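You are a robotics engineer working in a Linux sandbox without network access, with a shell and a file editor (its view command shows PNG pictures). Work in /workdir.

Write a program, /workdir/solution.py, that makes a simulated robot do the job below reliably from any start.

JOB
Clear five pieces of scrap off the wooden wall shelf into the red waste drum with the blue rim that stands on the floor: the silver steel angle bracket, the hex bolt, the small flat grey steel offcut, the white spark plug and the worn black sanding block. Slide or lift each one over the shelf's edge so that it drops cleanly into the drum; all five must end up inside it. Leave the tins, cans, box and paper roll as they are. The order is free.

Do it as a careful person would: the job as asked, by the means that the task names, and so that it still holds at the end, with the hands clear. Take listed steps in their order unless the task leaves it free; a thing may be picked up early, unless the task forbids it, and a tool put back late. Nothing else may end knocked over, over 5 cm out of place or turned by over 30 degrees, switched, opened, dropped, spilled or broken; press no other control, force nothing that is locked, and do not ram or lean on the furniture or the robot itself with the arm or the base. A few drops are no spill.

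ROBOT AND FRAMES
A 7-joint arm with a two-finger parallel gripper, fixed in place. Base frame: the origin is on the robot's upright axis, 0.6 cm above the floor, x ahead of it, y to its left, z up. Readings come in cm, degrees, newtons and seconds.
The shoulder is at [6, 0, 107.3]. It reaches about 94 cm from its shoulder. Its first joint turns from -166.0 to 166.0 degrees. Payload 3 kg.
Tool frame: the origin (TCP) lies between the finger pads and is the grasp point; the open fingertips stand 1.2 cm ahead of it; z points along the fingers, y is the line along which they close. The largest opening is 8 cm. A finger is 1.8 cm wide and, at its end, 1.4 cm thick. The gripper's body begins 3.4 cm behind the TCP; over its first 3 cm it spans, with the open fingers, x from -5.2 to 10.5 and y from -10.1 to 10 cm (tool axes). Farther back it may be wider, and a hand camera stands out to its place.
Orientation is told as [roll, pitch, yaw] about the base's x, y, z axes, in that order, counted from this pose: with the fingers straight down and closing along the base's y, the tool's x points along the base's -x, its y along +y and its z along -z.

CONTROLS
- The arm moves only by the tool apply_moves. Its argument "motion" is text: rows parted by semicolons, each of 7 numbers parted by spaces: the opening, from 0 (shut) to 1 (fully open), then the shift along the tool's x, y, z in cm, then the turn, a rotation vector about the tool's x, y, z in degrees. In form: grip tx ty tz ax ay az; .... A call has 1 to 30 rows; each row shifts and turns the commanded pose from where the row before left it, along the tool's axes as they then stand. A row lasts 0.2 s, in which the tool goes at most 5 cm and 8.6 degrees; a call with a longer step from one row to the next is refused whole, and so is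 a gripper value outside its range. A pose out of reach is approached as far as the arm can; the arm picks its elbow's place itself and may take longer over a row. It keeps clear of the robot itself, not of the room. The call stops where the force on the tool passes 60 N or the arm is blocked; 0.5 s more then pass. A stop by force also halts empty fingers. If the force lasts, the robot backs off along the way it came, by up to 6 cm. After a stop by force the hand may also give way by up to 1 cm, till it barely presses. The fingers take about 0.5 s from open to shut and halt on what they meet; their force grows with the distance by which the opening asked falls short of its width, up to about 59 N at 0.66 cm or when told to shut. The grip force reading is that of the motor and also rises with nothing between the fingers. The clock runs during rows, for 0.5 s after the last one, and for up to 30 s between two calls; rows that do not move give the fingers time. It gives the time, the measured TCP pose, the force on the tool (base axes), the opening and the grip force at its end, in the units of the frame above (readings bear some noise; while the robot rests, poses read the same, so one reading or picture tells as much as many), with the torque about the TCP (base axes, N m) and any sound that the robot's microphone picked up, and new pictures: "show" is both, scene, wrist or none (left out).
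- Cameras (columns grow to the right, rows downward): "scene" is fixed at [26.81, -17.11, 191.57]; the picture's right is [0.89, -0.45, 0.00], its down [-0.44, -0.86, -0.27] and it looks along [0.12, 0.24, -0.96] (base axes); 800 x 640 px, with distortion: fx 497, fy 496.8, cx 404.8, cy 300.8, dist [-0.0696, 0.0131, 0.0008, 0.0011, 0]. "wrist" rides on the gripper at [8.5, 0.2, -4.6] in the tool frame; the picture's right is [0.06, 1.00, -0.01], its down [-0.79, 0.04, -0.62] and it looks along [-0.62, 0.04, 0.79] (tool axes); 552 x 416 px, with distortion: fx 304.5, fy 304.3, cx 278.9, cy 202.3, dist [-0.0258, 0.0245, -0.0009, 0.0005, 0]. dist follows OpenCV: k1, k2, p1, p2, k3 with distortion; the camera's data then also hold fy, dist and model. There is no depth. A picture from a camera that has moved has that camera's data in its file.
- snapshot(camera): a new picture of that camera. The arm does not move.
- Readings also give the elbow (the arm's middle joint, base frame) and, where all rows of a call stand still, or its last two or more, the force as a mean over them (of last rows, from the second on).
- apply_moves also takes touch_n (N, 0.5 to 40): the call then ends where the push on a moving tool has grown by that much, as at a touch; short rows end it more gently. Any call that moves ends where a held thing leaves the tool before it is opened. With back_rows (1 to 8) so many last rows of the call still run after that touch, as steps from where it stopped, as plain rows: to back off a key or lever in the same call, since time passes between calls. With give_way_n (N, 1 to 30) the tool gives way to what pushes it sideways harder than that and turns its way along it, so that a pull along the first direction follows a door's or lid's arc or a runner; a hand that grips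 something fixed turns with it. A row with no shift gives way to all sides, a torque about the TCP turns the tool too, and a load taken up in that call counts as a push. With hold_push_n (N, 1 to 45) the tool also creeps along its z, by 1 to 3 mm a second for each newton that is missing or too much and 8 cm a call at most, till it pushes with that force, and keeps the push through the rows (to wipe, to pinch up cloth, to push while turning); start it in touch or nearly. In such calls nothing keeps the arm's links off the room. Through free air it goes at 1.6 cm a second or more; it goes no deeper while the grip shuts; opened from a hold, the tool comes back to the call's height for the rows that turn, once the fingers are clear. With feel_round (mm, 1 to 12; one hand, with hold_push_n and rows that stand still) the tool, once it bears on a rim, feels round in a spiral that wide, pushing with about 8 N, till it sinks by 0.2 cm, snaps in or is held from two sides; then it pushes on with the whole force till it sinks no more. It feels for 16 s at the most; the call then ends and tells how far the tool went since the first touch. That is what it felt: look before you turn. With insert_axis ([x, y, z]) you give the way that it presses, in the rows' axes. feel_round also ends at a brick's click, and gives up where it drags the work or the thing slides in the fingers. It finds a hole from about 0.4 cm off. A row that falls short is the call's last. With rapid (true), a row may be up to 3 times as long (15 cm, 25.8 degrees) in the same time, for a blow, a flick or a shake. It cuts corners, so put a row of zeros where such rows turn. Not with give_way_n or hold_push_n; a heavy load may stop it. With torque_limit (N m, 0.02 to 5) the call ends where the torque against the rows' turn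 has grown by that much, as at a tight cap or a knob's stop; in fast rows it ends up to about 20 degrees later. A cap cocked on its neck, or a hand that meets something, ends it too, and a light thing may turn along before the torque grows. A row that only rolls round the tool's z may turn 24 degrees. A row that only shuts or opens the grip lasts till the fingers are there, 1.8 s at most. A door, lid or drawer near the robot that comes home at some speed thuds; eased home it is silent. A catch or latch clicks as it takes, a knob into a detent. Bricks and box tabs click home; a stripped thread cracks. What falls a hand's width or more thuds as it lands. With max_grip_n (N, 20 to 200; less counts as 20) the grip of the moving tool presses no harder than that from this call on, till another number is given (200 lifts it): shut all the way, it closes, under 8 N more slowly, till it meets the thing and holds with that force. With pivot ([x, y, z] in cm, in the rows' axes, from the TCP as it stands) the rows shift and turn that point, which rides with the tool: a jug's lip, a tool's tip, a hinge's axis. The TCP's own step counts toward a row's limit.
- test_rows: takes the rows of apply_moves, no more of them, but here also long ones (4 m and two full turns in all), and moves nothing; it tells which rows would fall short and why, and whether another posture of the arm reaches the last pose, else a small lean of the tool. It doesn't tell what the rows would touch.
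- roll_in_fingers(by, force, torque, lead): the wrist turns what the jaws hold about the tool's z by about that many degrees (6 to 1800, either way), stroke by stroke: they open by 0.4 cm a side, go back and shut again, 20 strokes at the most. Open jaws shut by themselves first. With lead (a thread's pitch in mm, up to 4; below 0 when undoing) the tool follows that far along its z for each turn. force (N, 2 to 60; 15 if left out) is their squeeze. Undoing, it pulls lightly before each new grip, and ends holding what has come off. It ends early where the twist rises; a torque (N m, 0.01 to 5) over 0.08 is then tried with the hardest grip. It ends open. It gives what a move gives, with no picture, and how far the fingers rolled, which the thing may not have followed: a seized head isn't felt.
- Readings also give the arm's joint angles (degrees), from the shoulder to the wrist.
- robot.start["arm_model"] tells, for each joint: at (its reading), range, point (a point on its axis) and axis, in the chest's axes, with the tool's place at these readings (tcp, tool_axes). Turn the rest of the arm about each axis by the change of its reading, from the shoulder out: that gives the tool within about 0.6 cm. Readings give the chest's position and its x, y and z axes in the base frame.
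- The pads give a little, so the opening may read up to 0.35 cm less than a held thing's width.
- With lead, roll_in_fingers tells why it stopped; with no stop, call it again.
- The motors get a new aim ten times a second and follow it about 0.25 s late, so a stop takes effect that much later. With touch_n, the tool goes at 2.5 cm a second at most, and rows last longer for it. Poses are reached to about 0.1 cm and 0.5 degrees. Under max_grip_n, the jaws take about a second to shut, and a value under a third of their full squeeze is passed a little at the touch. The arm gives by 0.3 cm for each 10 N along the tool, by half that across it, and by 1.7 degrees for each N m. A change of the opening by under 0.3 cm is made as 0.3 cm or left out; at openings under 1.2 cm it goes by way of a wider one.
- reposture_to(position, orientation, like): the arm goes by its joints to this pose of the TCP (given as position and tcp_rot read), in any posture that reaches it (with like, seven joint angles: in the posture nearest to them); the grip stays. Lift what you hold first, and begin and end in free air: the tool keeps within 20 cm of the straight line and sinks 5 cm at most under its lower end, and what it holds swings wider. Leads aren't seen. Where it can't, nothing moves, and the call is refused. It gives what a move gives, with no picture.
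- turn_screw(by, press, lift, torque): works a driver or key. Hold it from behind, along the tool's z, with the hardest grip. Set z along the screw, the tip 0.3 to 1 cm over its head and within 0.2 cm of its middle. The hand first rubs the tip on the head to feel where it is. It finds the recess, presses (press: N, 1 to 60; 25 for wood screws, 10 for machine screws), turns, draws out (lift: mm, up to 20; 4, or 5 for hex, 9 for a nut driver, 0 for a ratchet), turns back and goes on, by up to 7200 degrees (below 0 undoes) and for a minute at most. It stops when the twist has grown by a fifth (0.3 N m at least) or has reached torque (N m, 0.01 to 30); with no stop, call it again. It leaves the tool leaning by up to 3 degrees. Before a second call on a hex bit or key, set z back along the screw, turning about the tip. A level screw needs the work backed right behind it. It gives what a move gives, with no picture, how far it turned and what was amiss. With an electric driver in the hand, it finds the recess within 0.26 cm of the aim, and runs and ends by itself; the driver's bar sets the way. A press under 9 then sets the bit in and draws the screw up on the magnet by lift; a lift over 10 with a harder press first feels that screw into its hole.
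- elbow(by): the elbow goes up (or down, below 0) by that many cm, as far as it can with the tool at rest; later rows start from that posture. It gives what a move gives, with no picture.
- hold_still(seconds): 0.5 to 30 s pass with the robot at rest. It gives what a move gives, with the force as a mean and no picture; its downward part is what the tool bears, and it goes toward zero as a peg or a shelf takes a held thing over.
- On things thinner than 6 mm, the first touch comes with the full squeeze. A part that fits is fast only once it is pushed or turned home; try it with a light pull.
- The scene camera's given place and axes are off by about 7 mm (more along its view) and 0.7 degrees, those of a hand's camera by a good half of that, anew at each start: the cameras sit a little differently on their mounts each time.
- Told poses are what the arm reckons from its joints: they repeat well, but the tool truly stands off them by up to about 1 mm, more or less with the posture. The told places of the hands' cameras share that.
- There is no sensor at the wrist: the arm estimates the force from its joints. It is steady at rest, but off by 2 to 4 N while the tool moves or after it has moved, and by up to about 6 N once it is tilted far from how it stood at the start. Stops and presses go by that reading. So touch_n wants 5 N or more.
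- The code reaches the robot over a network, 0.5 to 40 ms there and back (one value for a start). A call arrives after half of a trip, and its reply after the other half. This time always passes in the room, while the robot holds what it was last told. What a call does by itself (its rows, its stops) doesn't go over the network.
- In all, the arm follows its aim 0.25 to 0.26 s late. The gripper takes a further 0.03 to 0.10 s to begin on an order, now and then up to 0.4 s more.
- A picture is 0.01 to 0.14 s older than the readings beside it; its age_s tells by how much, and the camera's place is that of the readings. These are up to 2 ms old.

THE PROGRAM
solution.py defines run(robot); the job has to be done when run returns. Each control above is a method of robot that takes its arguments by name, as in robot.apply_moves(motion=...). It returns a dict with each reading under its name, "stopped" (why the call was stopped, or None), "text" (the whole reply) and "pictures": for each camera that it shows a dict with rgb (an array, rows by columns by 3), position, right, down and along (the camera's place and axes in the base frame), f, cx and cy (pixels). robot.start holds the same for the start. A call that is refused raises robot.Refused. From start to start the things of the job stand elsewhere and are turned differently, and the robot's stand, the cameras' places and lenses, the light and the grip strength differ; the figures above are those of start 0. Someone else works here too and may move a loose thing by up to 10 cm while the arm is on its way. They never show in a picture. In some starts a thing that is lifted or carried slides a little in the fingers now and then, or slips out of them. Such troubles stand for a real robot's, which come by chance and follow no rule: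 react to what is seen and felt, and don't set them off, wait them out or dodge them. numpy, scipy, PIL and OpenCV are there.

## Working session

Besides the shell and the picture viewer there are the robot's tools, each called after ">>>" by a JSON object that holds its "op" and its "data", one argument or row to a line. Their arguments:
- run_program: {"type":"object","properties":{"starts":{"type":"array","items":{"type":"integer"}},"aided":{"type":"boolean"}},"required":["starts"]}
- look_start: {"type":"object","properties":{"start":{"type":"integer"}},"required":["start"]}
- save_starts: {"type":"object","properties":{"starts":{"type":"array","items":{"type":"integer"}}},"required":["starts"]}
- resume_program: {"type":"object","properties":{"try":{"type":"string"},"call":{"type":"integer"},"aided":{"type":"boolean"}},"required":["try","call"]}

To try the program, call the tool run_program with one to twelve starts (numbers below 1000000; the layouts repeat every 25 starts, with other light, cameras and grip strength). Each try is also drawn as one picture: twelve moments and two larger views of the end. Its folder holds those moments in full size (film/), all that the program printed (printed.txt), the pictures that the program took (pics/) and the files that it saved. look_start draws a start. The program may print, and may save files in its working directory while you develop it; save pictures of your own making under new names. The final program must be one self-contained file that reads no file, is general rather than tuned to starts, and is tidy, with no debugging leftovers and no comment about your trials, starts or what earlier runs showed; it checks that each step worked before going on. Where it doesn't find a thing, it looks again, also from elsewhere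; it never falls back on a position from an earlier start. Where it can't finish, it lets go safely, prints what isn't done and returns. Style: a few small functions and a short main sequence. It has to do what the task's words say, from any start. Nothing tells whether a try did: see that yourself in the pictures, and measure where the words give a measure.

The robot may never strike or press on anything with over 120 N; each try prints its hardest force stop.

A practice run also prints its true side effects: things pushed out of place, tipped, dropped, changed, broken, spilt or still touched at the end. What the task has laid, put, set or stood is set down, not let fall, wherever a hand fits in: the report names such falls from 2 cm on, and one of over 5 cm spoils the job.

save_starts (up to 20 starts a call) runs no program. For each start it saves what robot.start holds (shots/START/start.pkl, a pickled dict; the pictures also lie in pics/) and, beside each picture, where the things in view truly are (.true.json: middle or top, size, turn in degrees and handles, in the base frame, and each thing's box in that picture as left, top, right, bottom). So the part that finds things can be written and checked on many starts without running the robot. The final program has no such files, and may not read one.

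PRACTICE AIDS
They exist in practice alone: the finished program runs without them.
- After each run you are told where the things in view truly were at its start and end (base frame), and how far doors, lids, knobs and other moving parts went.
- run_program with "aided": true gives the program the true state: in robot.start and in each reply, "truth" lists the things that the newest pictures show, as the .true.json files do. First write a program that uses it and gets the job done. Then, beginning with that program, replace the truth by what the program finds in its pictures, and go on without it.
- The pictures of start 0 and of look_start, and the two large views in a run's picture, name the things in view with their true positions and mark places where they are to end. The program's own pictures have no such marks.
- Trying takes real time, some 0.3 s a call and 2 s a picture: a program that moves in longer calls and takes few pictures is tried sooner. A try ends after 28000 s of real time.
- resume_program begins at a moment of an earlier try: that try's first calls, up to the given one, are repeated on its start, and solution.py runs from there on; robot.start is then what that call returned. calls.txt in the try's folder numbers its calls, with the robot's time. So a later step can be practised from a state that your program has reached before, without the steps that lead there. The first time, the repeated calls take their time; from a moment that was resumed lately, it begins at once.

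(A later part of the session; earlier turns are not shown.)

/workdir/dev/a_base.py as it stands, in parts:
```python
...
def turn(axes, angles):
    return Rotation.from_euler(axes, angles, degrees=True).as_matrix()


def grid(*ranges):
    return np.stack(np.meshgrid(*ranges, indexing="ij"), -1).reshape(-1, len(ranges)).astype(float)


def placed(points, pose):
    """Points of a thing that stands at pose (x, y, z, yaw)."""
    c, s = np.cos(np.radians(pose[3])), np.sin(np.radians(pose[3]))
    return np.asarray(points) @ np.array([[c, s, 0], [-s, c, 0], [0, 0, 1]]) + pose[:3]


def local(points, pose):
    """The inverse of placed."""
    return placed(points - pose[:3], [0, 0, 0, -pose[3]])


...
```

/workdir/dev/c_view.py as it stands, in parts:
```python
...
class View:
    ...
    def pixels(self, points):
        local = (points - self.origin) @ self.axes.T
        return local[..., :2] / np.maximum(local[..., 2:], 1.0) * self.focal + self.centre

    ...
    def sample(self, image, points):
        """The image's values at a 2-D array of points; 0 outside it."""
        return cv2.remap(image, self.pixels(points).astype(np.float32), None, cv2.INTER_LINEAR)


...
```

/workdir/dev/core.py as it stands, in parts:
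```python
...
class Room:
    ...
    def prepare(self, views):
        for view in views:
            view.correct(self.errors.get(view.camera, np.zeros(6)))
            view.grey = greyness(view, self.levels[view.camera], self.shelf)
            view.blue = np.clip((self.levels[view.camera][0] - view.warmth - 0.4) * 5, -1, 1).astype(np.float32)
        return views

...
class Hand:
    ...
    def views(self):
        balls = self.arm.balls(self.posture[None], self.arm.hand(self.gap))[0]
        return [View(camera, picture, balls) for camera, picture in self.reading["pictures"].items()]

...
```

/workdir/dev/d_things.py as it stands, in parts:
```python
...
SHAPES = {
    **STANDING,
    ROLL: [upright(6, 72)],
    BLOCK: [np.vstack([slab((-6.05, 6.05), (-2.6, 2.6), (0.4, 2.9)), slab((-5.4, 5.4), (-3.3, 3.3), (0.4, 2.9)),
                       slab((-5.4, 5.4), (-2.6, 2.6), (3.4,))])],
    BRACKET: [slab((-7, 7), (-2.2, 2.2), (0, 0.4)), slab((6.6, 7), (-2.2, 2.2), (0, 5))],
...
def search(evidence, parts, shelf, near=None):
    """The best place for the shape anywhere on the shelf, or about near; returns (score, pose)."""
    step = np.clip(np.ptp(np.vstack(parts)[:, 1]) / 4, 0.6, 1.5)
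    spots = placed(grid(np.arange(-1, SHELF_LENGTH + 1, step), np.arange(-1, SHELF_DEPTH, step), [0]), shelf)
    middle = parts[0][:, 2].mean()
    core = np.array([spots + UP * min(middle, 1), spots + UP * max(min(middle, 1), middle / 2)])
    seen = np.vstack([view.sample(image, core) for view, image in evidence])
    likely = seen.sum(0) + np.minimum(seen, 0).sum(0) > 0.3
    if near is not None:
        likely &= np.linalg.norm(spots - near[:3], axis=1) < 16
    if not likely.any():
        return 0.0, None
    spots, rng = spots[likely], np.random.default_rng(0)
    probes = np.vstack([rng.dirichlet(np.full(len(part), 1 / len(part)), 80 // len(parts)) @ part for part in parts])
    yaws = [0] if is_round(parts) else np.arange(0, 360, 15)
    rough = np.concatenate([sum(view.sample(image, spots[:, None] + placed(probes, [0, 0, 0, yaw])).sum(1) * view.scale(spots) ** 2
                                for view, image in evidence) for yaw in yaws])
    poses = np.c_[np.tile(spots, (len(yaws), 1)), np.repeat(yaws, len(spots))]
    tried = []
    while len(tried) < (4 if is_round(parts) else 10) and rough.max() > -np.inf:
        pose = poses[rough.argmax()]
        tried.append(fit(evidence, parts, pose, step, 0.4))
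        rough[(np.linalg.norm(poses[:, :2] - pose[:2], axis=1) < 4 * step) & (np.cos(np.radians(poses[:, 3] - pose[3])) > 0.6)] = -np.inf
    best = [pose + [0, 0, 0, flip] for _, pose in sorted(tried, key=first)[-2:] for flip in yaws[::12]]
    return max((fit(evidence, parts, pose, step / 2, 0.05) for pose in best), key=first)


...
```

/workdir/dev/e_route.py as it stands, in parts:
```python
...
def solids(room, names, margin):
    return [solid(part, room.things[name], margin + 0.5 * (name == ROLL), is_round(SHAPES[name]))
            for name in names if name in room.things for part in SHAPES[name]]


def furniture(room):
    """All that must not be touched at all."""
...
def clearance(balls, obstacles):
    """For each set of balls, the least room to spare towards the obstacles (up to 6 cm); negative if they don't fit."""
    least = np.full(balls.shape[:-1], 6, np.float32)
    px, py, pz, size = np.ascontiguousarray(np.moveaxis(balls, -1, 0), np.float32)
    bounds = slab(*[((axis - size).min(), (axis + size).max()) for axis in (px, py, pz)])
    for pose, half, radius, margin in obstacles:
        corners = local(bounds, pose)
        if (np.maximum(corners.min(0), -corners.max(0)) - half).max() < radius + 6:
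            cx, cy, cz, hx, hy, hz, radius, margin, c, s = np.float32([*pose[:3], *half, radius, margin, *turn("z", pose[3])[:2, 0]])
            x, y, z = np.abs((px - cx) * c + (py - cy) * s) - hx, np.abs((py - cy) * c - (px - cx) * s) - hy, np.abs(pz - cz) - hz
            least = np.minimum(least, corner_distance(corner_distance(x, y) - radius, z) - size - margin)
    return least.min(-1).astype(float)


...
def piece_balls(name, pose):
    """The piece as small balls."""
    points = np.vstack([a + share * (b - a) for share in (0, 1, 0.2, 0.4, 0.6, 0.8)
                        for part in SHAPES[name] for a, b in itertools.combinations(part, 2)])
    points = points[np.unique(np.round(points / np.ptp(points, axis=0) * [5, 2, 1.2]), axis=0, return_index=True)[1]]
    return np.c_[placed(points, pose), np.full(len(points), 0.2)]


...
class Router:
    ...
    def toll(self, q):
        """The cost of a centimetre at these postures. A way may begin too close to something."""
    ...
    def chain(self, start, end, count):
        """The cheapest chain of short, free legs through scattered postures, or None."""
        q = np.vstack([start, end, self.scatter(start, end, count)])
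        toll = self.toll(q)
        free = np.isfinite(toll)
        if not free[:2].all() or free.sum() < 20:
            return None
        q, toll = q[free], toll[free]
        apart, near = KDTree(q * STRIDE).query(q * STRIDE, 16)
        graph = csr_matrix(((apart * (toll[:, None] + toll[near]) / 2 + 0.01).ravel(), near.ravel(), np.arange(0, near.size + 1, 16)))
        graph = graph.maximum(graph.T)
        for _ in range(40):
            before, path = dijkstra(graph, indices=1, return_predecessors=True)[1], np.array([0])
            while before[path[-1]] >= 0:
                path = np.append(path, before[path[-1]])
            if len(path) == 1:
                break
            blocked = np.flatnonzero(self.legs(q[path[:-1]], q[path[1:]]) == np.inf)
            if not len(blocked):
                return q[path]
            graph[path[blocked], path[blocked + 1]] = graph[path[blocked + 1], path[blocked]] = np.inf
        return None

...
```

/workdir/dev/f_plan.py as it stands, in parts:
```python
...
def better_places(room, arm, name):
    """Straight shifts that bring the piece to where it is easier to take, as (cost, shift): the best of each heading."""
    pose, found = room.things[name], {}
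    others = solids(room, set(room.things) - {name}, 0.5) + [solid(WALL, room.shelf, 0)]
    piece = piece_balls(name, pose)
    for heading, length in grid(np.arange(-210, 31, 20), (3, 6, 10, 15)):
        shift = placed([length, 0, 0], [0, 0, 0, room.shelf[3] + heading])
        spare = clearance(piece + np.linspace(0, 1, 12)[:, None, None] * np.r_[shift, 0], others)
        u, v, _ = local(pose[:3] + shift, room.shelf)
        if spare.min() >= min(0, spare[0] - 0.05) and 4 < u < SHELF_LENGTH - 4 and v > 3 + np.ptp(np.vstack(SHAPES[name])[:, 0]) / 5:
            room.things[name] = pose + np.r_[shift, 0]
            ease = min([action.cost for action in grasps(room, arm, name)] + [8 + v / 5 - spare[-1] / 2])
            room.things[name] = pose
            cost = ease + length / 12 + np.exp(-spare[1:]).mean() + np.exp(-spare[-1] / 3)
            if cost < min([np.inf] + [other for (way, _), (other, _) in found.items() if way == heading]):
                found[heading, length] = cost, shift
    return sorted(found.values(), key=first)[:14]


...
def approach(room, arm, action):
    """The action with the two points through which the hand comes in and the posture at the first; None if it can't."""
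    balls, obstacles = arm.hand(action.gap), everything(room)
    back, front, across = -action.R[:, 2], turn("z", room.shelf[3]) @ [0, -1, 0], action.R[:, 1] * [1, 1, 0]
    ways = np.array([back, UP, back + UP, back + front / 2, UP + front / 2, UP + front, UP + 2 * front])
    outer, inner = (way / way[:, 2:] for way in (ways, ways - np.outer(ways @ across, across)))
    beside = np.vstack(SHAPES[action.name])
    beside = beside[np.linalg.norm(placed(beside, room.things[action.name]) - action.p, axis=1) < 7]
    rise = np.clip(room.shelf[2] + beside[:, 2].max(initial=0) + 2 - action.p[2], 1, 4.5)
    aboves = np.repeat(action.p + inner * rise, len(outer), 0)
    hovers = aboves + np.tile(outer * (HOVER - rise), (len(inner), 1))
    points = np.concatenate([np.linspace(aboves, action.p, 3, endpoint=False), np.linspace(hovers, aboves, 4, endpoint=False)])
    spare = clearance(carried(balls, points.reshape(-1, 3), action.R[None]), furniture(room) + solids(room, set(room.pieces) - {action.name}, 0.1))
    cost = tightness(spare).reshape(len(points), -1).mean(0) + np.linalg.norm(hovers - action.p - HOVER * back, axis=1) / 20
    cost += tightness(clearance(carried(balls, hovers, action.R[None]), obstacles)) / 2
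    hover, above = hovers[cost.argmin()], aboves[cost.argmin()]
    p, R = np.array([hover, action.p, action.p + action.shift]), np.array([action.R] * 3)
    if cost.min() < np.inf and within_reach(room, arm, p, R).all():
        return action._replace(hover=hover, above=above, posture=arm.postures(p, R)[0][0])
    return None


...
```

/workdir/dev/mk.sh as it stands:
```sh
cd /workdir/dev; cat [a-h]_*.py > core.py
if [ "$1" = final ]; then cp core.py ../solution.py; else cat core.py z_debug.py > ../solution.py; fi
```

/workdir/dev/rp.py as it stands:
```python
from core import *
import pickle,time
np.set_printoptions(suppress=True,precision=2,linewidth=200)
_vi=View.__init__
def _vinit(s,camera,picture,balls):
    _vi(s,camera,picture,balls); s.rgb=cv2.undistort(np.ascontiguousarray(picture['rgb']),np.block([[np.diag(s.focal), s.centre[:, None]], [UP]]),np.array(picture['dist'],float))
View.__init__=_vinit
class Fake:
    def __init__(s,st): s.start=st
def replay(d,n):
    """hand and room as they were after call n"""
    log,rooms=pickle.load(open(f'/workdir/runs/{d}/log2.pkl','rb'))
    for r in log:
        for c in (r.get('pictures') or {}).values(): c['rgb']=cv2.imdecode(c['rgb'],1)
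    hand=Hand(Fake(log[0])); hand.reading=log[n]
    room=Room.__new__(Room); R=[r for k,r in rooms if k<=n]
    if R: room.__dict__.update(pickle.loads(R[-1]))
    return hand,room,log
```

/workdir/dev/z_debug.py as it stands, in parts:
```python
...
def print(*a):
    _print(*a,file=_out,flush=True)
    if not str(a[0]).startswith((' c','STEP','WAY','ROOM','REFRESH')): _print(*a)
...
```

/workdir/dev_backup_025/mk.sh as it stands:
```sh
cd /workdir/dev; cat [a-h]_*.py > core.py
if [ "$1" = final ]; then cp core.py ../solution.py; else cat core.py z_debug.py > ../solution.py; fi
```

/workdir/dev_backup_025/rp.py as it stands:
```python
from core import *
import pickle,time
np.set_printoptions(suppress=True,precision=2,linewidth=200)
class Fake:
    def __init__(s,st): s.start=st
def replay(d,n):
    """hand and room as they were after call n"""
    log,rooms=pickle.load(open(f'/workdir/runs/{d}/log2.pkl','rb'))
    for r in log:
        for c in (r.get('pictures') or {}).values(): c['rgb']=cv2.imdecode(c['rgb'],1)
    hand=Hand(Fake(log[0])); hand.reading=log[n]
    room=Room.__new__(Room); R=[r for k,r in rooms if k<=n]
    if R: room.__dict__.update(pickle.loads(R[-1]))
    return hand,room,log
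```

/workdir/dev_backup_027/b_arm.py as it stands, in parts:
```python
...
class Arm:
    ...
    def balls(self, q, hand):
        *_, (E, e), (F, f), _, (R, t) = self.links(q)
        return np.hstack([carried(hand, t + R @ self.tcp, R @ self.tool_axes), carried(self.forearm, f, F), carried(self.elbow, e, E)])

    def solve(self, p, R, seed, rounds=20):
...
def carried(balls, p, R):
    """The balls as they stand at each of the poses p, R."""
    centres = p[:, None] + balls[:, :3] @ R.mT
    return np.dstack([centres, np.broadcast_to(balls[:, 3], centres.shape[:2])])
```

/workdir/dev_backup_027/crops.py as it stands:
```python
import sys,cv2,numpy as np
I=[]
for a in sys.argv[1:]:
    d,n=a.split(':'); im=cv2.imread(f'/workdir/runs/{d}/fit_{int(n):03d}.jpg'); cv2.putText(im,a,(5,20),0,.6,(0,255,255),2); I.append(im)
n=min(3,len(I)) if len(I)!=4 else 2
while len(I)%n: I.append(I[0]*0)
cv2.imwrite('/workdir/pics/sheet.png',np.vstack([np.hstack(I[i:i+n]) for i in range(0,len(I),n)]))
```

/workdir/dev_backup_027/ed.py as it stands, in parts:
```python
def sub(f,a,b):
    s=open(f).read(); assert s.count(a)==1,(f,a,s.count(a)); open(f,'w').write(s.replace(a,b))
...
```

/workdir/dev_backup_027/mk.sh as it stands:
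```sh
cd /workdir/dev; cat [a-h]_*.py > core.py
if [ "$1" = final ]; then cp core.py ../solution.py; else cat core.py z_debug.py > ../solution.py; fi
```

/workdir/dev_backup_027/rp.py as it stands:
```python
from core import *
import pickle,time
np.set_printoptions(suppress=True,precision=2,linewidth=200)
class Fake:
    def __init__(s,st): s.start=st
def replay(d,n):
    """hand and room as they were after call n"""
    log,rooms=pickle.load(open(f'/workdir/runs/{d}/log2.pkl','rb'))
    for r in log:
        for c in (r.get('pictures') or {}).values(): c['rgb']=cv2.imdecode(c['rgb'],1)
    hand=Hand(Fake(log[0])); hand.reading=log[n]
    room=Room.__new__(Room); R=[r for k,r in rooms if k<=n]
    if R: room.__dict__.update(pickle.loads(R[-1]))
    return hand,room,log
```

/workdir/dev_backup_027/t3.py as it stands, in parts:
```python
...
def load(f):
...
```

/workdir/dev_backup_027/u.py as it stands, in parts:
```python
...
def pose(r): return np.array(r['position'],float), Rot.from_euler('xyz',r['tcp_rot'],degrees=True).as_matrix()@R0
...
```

View /workdir/pics/sheet.png

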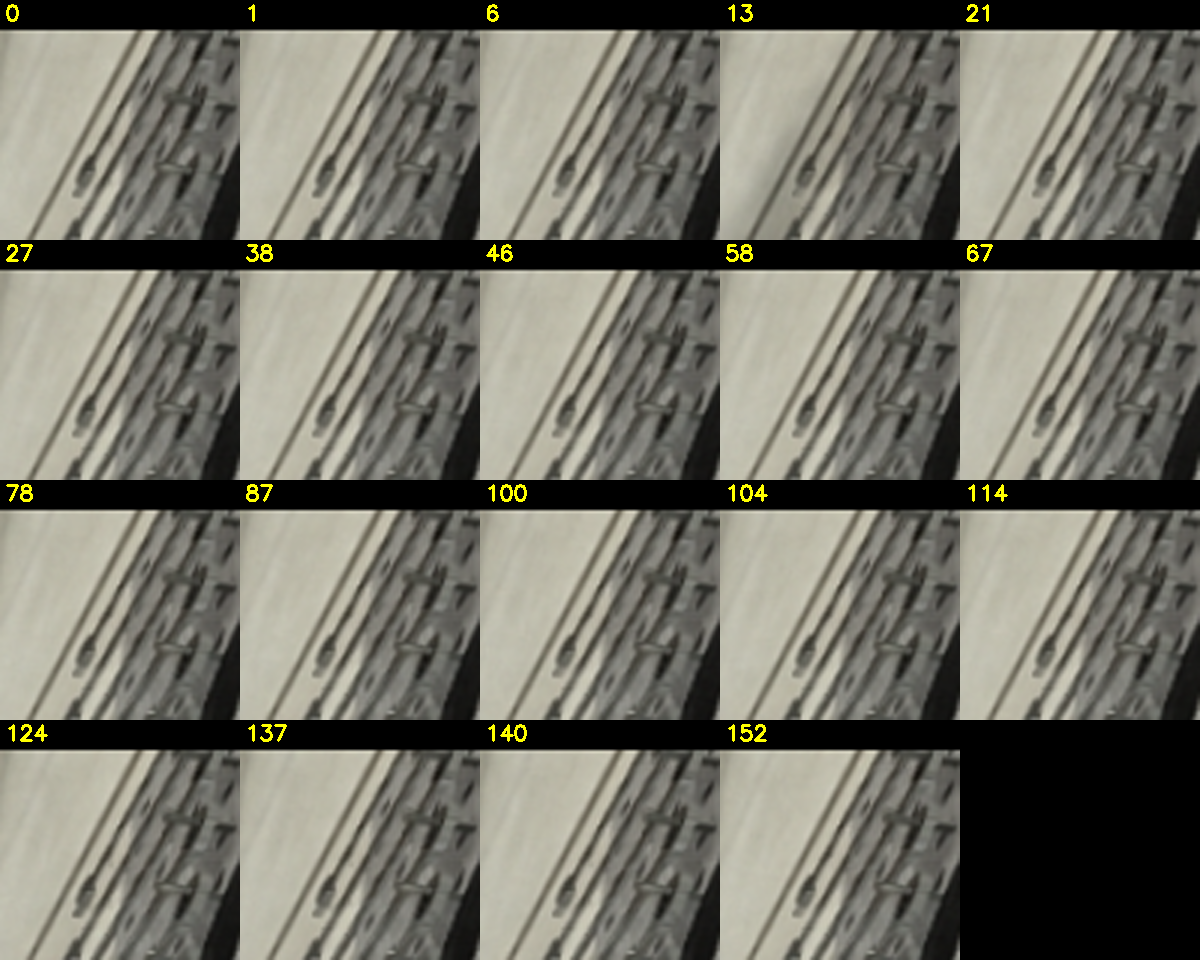

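```bash
cd /workdir/runs/030_start59; python - <<'E'
import cv2,numpy as np
F=['film/00_0s.png','pics/177_scene.png','film/11_380s.png']
I=[cv2.imread(f) for f in F]; print([i.shape for i in I])
C=[cv2.resize(cv2.resize(i,(800,640))[0:300,520:760],None,fx=2,fy=2,interpolation=cv2.INTER_CUBIC) for i in I]
cv2.imwrite('../../pics/sheet.png',np.hstack(C))
E
tail -12 debug.txt | cut -c1-200
```

```text
[(400, 640, 3), (640, 800, 3), (400, 640, 3)]
 c151 t354.5 rows1 reposture_to [118.95 -25.86 -18.72] F [1.3, 1.1, -0.5] gap 6.22 37.4  
 c152 t355.4 rows2 {'show': 'both'} [118.94 -25.85 -18.72] F [1.6, 0.9, -0.5] gap 6.22 37.7  
REFRESH drum [ 0.18 -0.06]
 c153 t369.6 rows30 {'touch_n': 12} [114.47 -22.78 -51.92] F [2.3, 0.9, -0.5] gap 6.22 37.3  
 c154 t371.0 rows3  [114.48 -22.78 -51.91] F [2.3, 0.9, 0.6] gap 7.99 0.2  [('heard', 'thud')]
 c155 t373.9 rows12  [119.08 -25.89 -18.77] F [1.9, -0.8, 1.4] gap 7.99 0.0  
 c156 t375.0 rows3  [119.13 -25.89 -18.77] F [1.8, -0.6, 1.8] gap 7.99 0.0  
STEP none t0.0
WAY t0.1 [(119, -26, -19), (115, -19, 16)] spare 6.0 
 c157 t377.8 rows1 reposture_to [114.55 -19.09  16.06] F [0.2, -0.3, 1.0] gap 7.99 0.1  
 c158 t378.7 rows2 {'show': 'none'} [114.56 -19.09  16.04] F [0.2, -0.3, 1.2] gap 7.99 0.1  
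 c159 t379.8 rows3  [114.55 -19.1   16.05] F [0.4, -0.5, 1.1] gap 7.99 0.1  
```

View /workdir/pics/sheet.png

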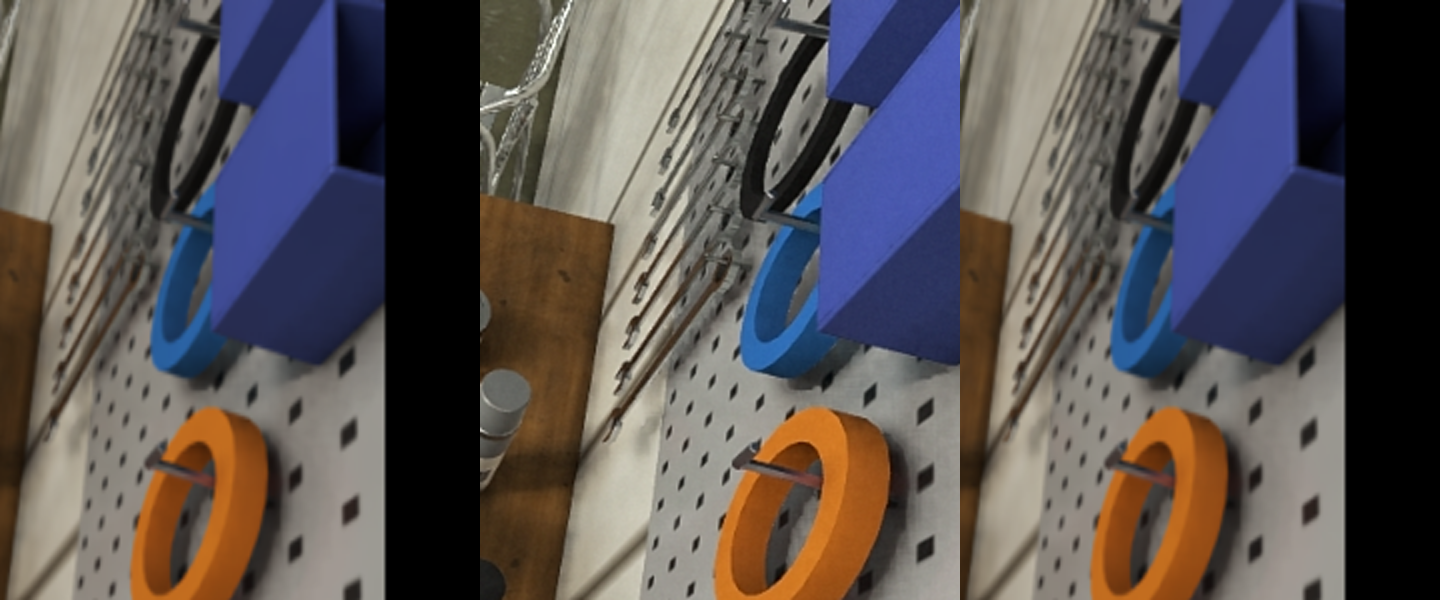

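```bash
cd /workdir/dev; python - <<'E'
from rp import *
rows=[]
for d in ('030_start59','027_start34','024_start9','030_start58'):
    hand,room,log=replay(d,100); I=[]
    P=placed(grid(np.arange(55,15,-.15),np.arange(-5,65,.15),[30.2])[:,[1,2,0]],room.shelf).reshape(len(np.arange(55,15,-.15)),-1,3)
    V=[]
    for n,r in enumerate(log):
        if r.get('pictures') and n<30:
            hand.reading=r; V+=[(n,v) for v in room.prepare(hand.views())]
    W=sorted([x for x in V if x[1].camera=='wrist'],key=lambda x:-x[1].sample(x[1].open,P[:,:250]).mean())[:2]
    for n,v in [V[0]]+W:
        im=v.sample(v.rgb,P)[:,:,::-1].copy(); cv2.putText(im,f'{d} {n}',(5,20),0,.6,(0,255,255),2); I.append(im)
    rows.append(np.hstack(I))
cv2.imwrite('../pics/sheet.png',np.vstack(rows))
E
```

```text
(no output)
```

View /workdir/pics/sheet.png

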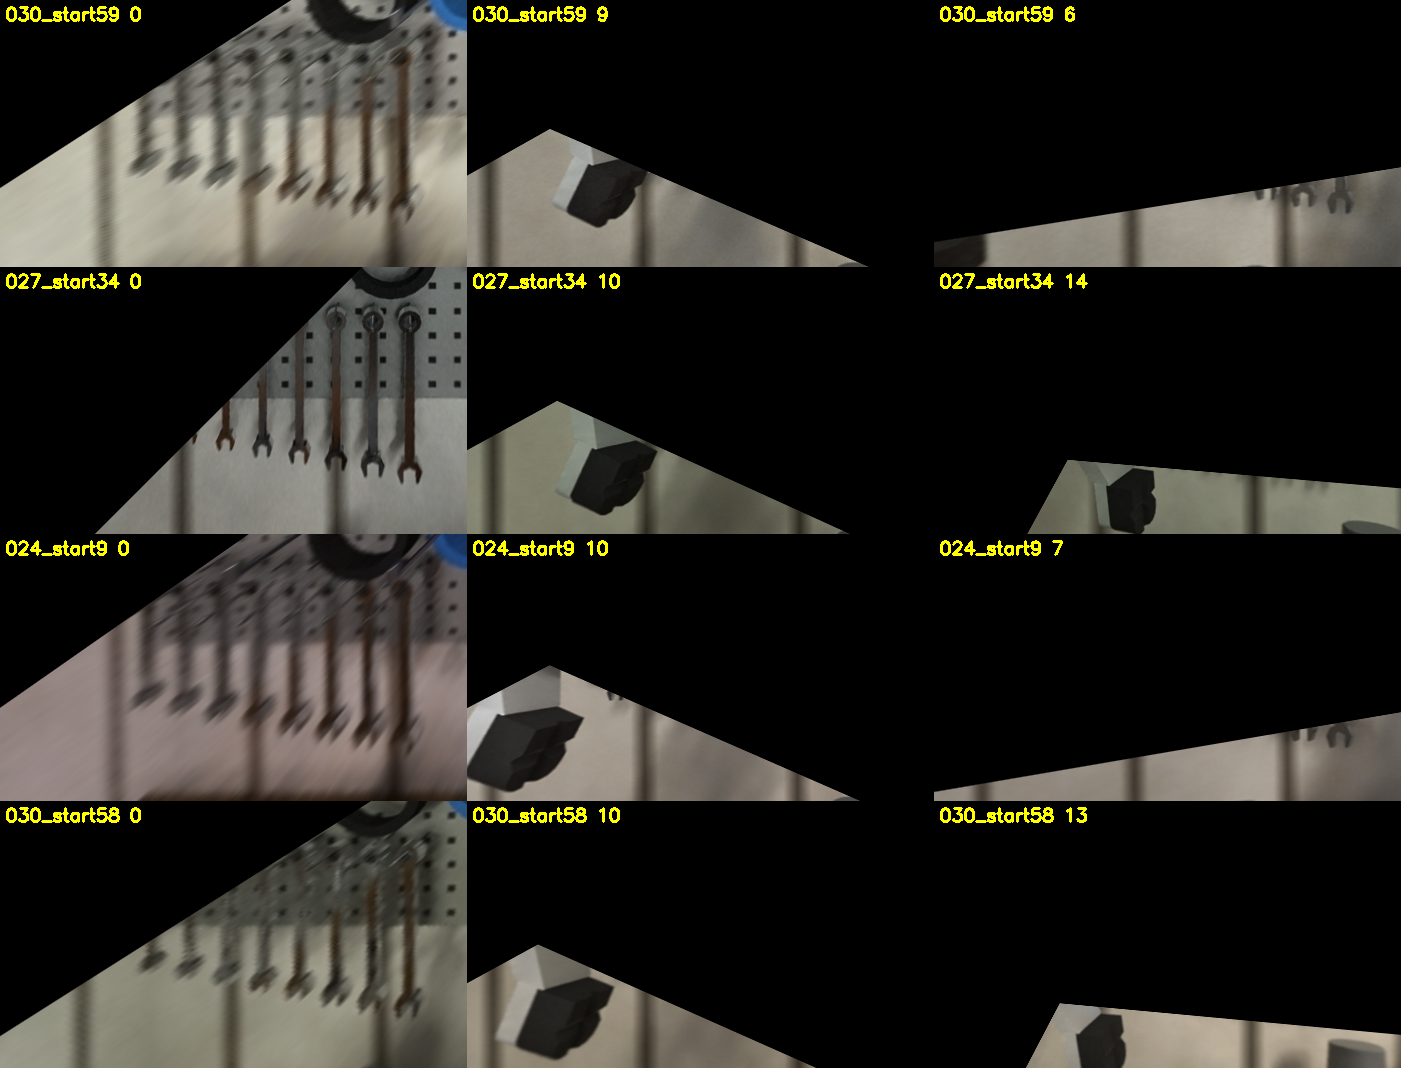

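```bash
cd /workdir/dev; python - <<'E'
from rp import *
import glob,collections
S=collections.defaultdict(list)
for f in sorted(glob.glob('../runs/0[23][0789]*/log2.pkl')):
    try: log,rooms=pickle.load(open(f,'rb')); shelf=pickle.loads(rooms[0][1])['shelf']
    except Exception as e: continue
    for r in log:
        for t in r.get('truth') or []: S[t['name']].append(local(np.array(t['centre']),shelf))
for k,v in S.items(): print(k,len(v),np.min(v,0),np.max(v,0))
hand,room,log=replay('030_start59',150)
for n in (9,13,124,137,140): print([(round(t['centre'][0],2),round(t['centre'][2],2),t.get('turn',t.get('yaw'))) for t in sorted(log[n]['truth'],key=lambda t:t['centre'][0]) if 'spanner' in t['name']])
print(log[9]['truth'][0])
a,b=[cv2.imread('../runs/030_start59/film/'+f) for f in ('00_0s.png','11_380s.png')]
cv2.imwrite('../pics/sheet.png',cv2.resize(np.hstack([b,cv2.absdiff(a,b).clip(0,31)*8]),None,fx=1.2,fy=1.2))
E
```

```text
steel bracket 5273 [ 83.54 -49.22 -90.92] [131.01  23.3   31.73]
waste drum 5632 [ 91.1  -44.01 -65.18] [122.96  -0.45 -60.6 ]
hex bolt 4310 [ 88.96 -52.27 -90.65] [132.16   8.62   8.84]
steel offcut 4921 [ 68.32 -50.72 -91.4 ] [133.22  22.56  10.25]
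spark plug 4670 [ 75.93 -56.89 -90.65] [126.58  12.69   8.85]
sanding block 5241 [ 29.1  -53.79 -89.8 ] [125.37  27.82  35.35]
seam sealer tin 3004 [60.05  8.46  6.7 ] [70.02 19.74  7.08]
zinc spray can 1746 [47.62 14.07  9.7 ] [57.94 25.87 10.08]
combination spanner 6298 [17.41 29.96 35.7 ] [56.39 30.5  39.48]
cavity wax can 2948 [70.66 19.71  9.7 ] [78.55 29.33 10.08]
abrasive discs box 3193 [82.69 17.92 13.2 ] [89.83 25.94 13.58]
masking tape roll 294 [69.74 28.84 59.7 ] [86.91 29.33 60.44]
drive belt 110 [53.11 28.88 58.6 ] [53.6  29.22 58.95]
stone chip tin 749 [19.04  8.64  3.2 ] [30.39 20.76  3.58]
exhaust gasket 10 [36.63 28.97 61.68] [36.9  29.14 61.94]
primer can 3202 [96.8  19.57  9.7 ] [102.46  27.62  10.08]
masking paper roll 1996 [117.61  19.4   35.7 ] [123.9   26.51  36.08]
rubber seal 75 [103.07  29.01  61.1 ] [103.6   29.37  61.54]
[(28.8, 130.7, 133.0), (32.6, 130.2, -152.0), (36.3, 129.7, -47.0), (40.0, 129.2, 134.0), (43.7, 128.7, -139.0), (47.5, 128.3, -136.0), (51.2, 127.8, 43.0)]
[(25.1, 131.2, 45.0), (28.8, 130.7, 133.0), (32.6, 130.2, -152.0), (36.3, 129.7, -47.0), (40.0, 129.2, 134.0), (43.7, 128.7, -139.0)]
[(28.8, 130.7, 133.0), (32.6, 130.2, -152.0), (36.3, 129.7, -47.0), (40.0, 129.2, 134.0), (43.7, 128.7, -139.0), (47.5, 128.3, -136.0), (51.2, 127.8, 43.0)]
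[(28.8, 130.7, 133.0), (32.6, 130.2, -152.0), (36.3, 129.7, -47.0), (40.0, 129.2, 134.0), (43.7, 128.7, -139.0), (47.5, 128.3, -136.0), (51.2, 127.8, 43.0)]
[(32.6, 130.2, -152.0), (36.3, 129.7, -47.0), (40.0, 129.2, 134.0), (43.7, 128.7, -139.0), (47.5, 128.3, -136.0), (51.2, 127.8, 43.0)]
{'name': 'steel bracket', 'centre': [74.6, 23.0, 94.3], 'size': [14.0, 4.4, 5.0], 'yaw': 10.0, 'tilt': 0, 'foot_top_z': [91.8, 96.8]}
```

View /workdir/pics/sheet.png

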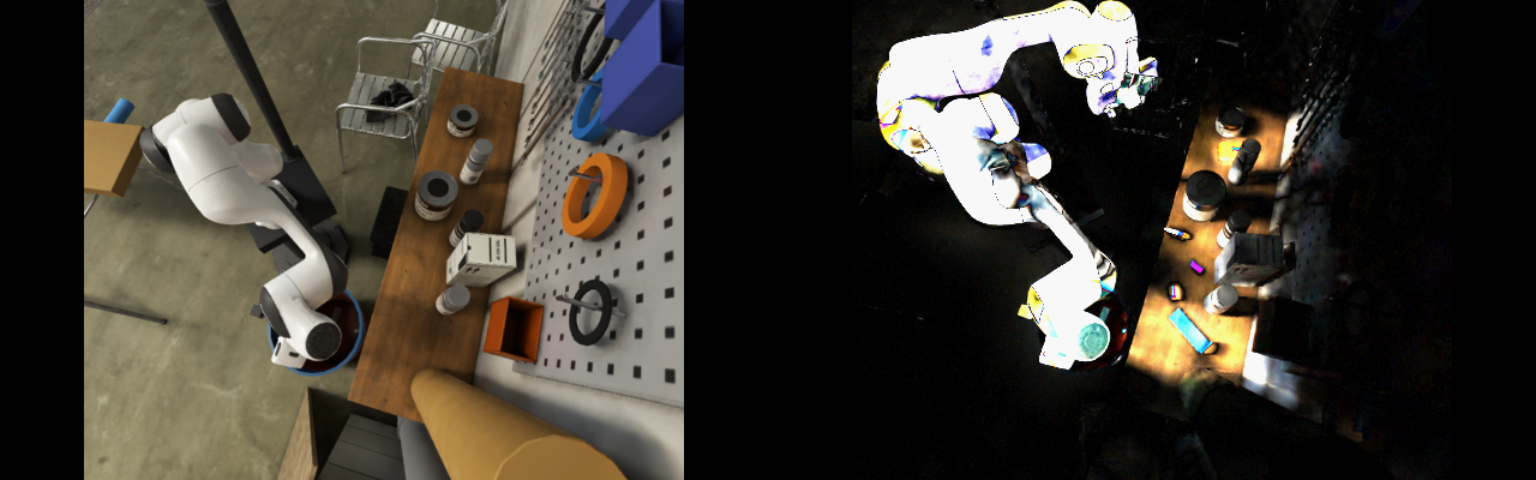

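```bash
cd /workdir; cat > solution.py <<'E'
def run(robot):
    for _ in range(2):
        r = robot.hold_still(seconds=5)
        print(r["t"], r.get("heard"))
E
```

```text
(no output)
```

>>> {"op": "run_program", "data": {
  "starts": [59],
  "aided": true
}}

```text
start 59: the program ran to its end; ended at 11 s after 2 calls; force stops 0; side effects: none; picture: runs/031_start59/film.png
truly, at the start (base frame, cm): steel bracket middle [74.6, 23.0, 94.3], turned 10.0 degrees; waste drum middle [50.9, -10.0, 27.8], turned 104.0 degrees; hex bolt middle [62.5, 25.1, 92.6], turned -32.0 degrees; steel offcut middle [59.1, 35.8, 91.9], turned -161.0 degrees; spark plug middle [46.1, 36.6, 92.6], turned -48.0 degrees; sanding block middle [31.4, 71.8, 93.5], turned 55.0 degrees; seam sealer tin middle [42.2, 48.8, 98.8], turned -3.0 degrees; zinc spray can middle [39.9, 66.1, 101.8], turned -53.0 degrees
truly, at the end (base frame, cm): steel bracket middle [74.6, 23.0, 94.3], turned 10.0 degrees; waste drum middle [50.9, -10.0, 27.8], turned 104.0 degrees; hex bolt middle [62.5, 25.1, 92.6], turned -32.0 degrees; steel offcut middle [59.1, 35.8, 91.9], turned -161.0 degrees; spark plug middle [46.1, 36.6, 92.6], turned -48.0 degrees; sanding block middle [31.4, 71.8, 93.5], turned 55.0 degrees; seam sealer tin middle [42.2, 48.8, 98.8], turned -3.0 degrees; zinc spray can middle [39.9, 66.1, 101.8], turned -53.0 degrees
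5.5 None
11.1 None
```

>>> {"op": "resume_program", "data": {
  "try": "030_start59",
  "call": 159,
  "aided": true
}}

```text
start 59: the program ran to its end; ended at 391 s after 2 calls; force stops 0; side effects: combination spanner on the floor; picture: runs/032_start59/film.png
truly, at the start (base frame, cm): steel bracket middle [74.6, 23.0, 94.3], turned 10.0 degrees; waste drum middle [50.9, -10.0, 27.8], turned 104.0 degrees; hex bolt middle [62.5, 25.1, 92.6], turned -32.0 degrees; steel offcut middle [59.1, 35.8, 91.9], turned -161.0 degrees; spark plug middle [46.1, 36.6, 92.6], turned -48.0 degrees; sanding block middle [31.4, 71.8, 93.5], turned 55.0 degrees; seam sealer tin middle [42.2, 48.8, 98.8], turned -3.0 degrees; zinc spray can middle [39.9, 66.1, 101.8], turned -53.0 degrees
truly, at the end (base frame, cm): steel bracket middle [44.3, -7.2, 3.1], turned -52.0 degrees; waste drum middle [50.9, -10.0, 27.8], turned 104.0 degrees; hex bolt middle [50.6, 5.6, 1.4], turned -12.0 degrees; steel offcut middle [57.9, 1.6, 0.7], turned 63.0 degrees; spark plug middle [56.3, -15.0, 1.3], turned -31.0 degrees; sanding block middle [62.5, -1.2, 4.1], turned -51.0 degrees; primer can middle [72.2, 33.7, 101.8], turned -61.0 degrees
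385.4 None
390.9 None
```

>>> {"op": "resume_program", "data": {
  "try": "030_start59",
  "call": 118,
  "aided": true
}}

```text
start 59: the program ran to its end; ended at 303 s after 2 calls; force stops 0; side effects: combination spanner on the floor; picture: runs/033_start59/film.png
truly, at the start (base frame, cm): steel bracket middle [74.6, 23.0, 94.3], turned 10.0 degrees; waste drum middle [50.9, -10.0, 27.8], turned 104.0 degrees; hex bolt middle [62.5, 25.1, 92.6], turned -32.0 degrees; steel offcut middle [59.1, 35.8, 91.9], turned -161.0 degrees; spark plug middle [46.1, 36.6, 92.6], turned -48.0 degrees; sanding block middle [31.4, 71.8, 93.5], turned 55.0 degrees; seam sealer tin middle [42.2, 48.8, 98.8], turned -3.0 degrees; zinc spray can middle [39.9, 66.1, 101.8], turned -53.0 degrees
truly, at the end (base frame, cm): steel bracket middle [45.2, -6.6, 3.1], turned -43.0 degrees; waste drum middle [50.9, -10.0, 27.8], turned 104.0 degrees; hex bolt middle [50.6, 5.6, 1.4], turned -12.0 degrees; steel offcut middle [57.9, 1.6, 0.7], turned 62.0 degrees; spark plug middle [56.0, -10.0, 1.3], turned 46.0 degrees; sanding block middle [31.4, 71.8, 93.5], turned 55.0 degrees
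297.5 None
303.1 None
```

>>> {"op": "resume_program", "data": {
  "try": "030_start59",
  "call": 24,
  "aided": true
}}

```text
start 59: the program ran to its end; ended at 47 s after 2 calls; force stops 0; side effects: none; picture: runs/034_start59/film.png
truly, at the start (base frame, cm): steel bracket middle [74.6, 23.0, 94.3], turned 10.0 degrees; waste drum middle [50.9, -10.0, 27.8], turned 104.0 degrees; hex bolt middle [62.5, 25.1, 92.6], turned -32.0 degrees; steel offcut middle [59.1, 35.8, 91.9], turned -161.0 degrees; spark plug middle [46.1, 36.6, 92.6], turned -48.0 degrees; sanding block middle [31.4, 71.8, 93.5], turned 55.0 degrees; seam sealer tin middle [42.2, 48.8, 98.8], turned -3.0 degrees; zinc spray can middle [39.9, 66.1, 101.8], turned -53.0 degrees
truly, at the end (base frame, cm): steel bracket middle [74.6, 23.0, 94.3], turned 10.0 degrees; waste drum middle [50.9, -10.0, 27.8], turned 104.0 degrees; hex bolt middle [62.5, 25.1, 92.6], turned -32.0 degrees; steel offcut middle [59.1, 35.8, 91.9], turned -161.0 degrees; spark plug middle [46.1, 36.6, 92.6], turned -48.0 degrees; sanding block middle [31.4, 71.8, 93.5], turned 55.0 degrees
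41.8 None
47.3 None
```

```bash
cd /workdir; cat > solution.py <<'E'
def run(robot):
    for _ in range(12):
        r = robot.hold_still(seconds=30)
        if r.get("heard"): print(r["t"], r.get("heard"))
E
```

```text
(no output)
```

>>> {"op": "run_program", "data": {
  "starts": [59],
  "aided": true
}}

```text
start 59: the program ran to its end; ended at 366 s after 12 calls; force stops 0; side effects: combination spanner on the floor; picture: runs/035_start59/film.png
truly, at the start (base frame, cm): steel bracket middle [74.6, 23.0, 94.3], turned 10.0 degrees; waste drum middle [50.9, -10.0, 27.8], turned 104.0 degrees; hex bolt middle [62.5, 25.1, 92.6], turned -32.0 degrees; steel offcut middle [59.1, 35.8, 91.9], turned -161.0 degrees; spark plug middle [46.1, 36.6, 92.6], turned -48.0 degrees; sanding block middle [31.4, 71.8, 93.5], turned 55.0 degrees; seam sealer tin middle [42.2, 48.8, 98.8], turned -3.0 degrees; zinc spray can middle [39.9, 66.1, 101.8], turned -53.0 degrees
truly, at the end (base frame, cm): steel bracket middle [74.6, 23.0, 94.3], turned 10.0 degrees; waste drum middle [50.9, -10.0, 27.8], turned 104.0 degrees; hex bolt middle [62.5, 25.1, 92.6], turned -32.0 degrees; steel offcut middle [59.1, 35.8, 91.9], turned -161.0 degrees; spark plug middle [46.1, 36.6, 92.6], turned -48.0 degrees; sanding block middle [31.4, 71.8, 93.5], turned 55.0 degrees; seam sealer tin middle [42.2, 48.8, 98.8], turned -3.0 degrees; zinc spray can middle [39.9, 66.1, 101.8], turned -53.0 degrees
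```

```bash
cd /workdir/dev; sh mk.sh; python - <<'E'
import ast,re,collections
s=open('core.py').read(); t=ast.parse(s)
defs=collections.Counter(); uses=collections.Counter()
for n in ast.walk(t):
    if isinstance(n,(ast.FunctionDef,ast.ClassDef)): defs[n.name]+=1
    elif isinstance(n,ast.Name): (defs if isinstance(n.ctx,ast.Store) else uses)[n.id]+=1
    elif isinstance(n,ast.Attribute): (defs if isinstance(n.ctx,ast.Store) else uses)[n.attr]+=1
    elif isinstance(n,ast.alias): defs[(n.asname or n.name)]+=1
print([d for d in defs if not uses[d]])
for f in ast.walk(t):
    if isinstance(f,ast.FunctionDef):
        st={n.id for n in ast.walk(f) if isinstance(n,ast.Name) and isinstance(n.ctx,ast.Store)}|{a.arg for a in f.args.args}
        ld={n.id for n in ast.walk(f) if isinstance(n,ast.Name) and isinstance(n.ctx,ast.Load)}
        if st-ld-{'_','self'}: print(f.name,st-ld)
E
awk 'length>132 {print FILENAME": "FNR": "length}' [a-h]_*.py; grep -B3 -A3 "drum not seen" ../runs/030_start57/debug.txt | cut -c1-200; python crops.py 030_start57:139
```

```text
['run', '__init__', '_']
b_arm.py: 54: 135
d_things.py: 118: 137
e_route.py: 51: 133
e_route.py: 140: 134
f_plan.py: 92: 133
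f_plan.py: 148: 147
 c137 t318.7 rows1 reposture_to [126.81 -10.33   4.51] F [-0.2, 0.0, -2.5] gap 4.35 38.7  
 c138 t320.2 rows1 reposture_to [123.64 -14.89 -18.41] F [0.3, 0.4, -1.9] gap 4.35 38.9  
 c139 t321.2 rows2 {'show': 'both'} [123.65 -14.88 -18.38] F [0.3, 0.2, -1.7] gap 4.35 39.1  
! drum not seen c139
REFRESH drum None
 c140 t332.5 rows28 {'touch_n': 12} [122.57 -16.42 -45.15] F [0.9, -1.1, -1.7] gap 4.35 39.5  
 c141 t333.8 rows3  [122.57 -16.42 -45.14] F [0.2, -0.9, 1.0] gap 8.0 0.1  [('heard', 'thud')]
```

View /workdir/pics/sheet.png

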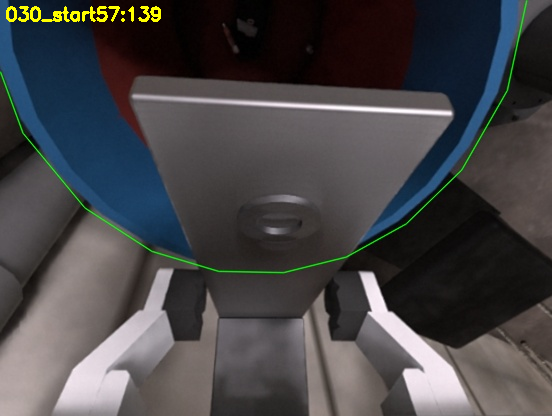

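```bash
cd /workdir/dev; python - <<'E'
from ed import *
sub('b_arm.py','''        return np.hstack([carried(hand, t + R @ self.tcp, R @ self.tool_axes), carried(self.forearm, f, F), carried(self.elbow, e, E)])''',
'''        return np.hstack([carried(hand, t + R @ self.tcp, R @ self.tool_axes),
                          carried(self.forearm, f, F), carried(self.elbow, e, E)])''')
sub('d_things.py','''        rough[(np.linalg.norm(poses[:, :2] - pose[:2], axis=1) < 4 * step) & (np.cos(np.radians(poses[:, 3] - pose[3])) > 0.6)] = -np.inf''',
'''        close = np.linalg.norm(poses[:, :2] - pose[:2], axis=1) < 4 * step
        rough[close & (np.cos(np.radians(poses[:, 3] - pose[3])) > 0.6)] = -np.inf''')
sub('e_route.py','''            cx, cy, cz, hx, hy, hz, radius, margin, c, s = np.float32([*pose[:3], *half, radius, margin, *turn("z", pose[3])[:2, 0]])
''','''            cx, cy, cz, hx, hy, hz, radius, margin = np.float32([*pose[:3], *half, radius, margin])
            c, s = np.float32(turn("z", pose[3])[:2, 0])
''')
sub('e_route.py','''        graph = csr_matrix(((apart * (toll[:, None] + toll[near]) / 2 + 0.01).ravel(), near.ravel(), np.arange(0, near.size + 1, 16)))
''','''        costs = length * (toll[:, None] + toll[near]) / 2 + 0.01
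        graph = csr_matrix((costs.ravel(), near.ravel(), np.arange(0, near.size + 1, 16)))
''')
sub('e_route.py','apart, near = KDTree','length, near = KDTree')
sub('f_plan.py','''            cost = ease + length / 12 + np.exp(-spare[1:]).mean() + np.exp(-spare[-1] / 3)
            if cost < min([np.inf] + [other for (way, _), (other, _) in found.items() if way == heading]):''','''            cost = ease + length / 12 + np.exp(-spare[1:]).mean() + np.exp(-spare[-1] / 3)
            if all(cost < other for (way, _), (other, _) in found.items() if way == heading):''')
sub('f_plan.py','''    piece = piece_balls(name, pose)
    for heading''','''    piece, from_edge = piece_balls(name, pose), 3 + np.ptp(np.vstack(SHAPES[name])[:, 0]) / 5
    for heading''')
sub('f_plan.py','and v > 3 + np.ptp(np.vstack(SHAPES[name])[:, 0]) / 5:','and v > from_edge:')
sub('f_plan.py','''    spare = clearance(carried(balls, points.reshape(-1, 3), action.R[None]), furniture(room) + solids(room, set(room.pieces) - {action.name}, 0.1))
''','''    others = furniture(room) + solids(room, set(room.pieces) - {action.name}, 0.1)
    spare = clearance(carried(balls, points.reshape(-1, 3), action.R[None]), others)
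''')
sub('c_view.py','''        local = (points - self.origin) @ self.axes.T
        return local[..., :2] / np.maximum(local[..., 2:], 1.0) * self.focal + self.centre''','''        seen = (points - self.origin) @ self.axes.T
        return seen[..., :2] / np.maximum(seen[..., 2:], 1.0) * self.focal + self.centre''')
E
sh mk.sh; python -c "import core"; OMP_NUM_THREADS=1 python t13.py 13 2>&1 | tail -3
```

```text
    result = solids(room, [*STANDING, ROLL], room.margin) + [solid(box, np.zeros(4), 0) for box in OWN_SPACE]
                                             ^^^^^^^^^^^
AttributeError: 'Room' object has no attribute 'margin'
```

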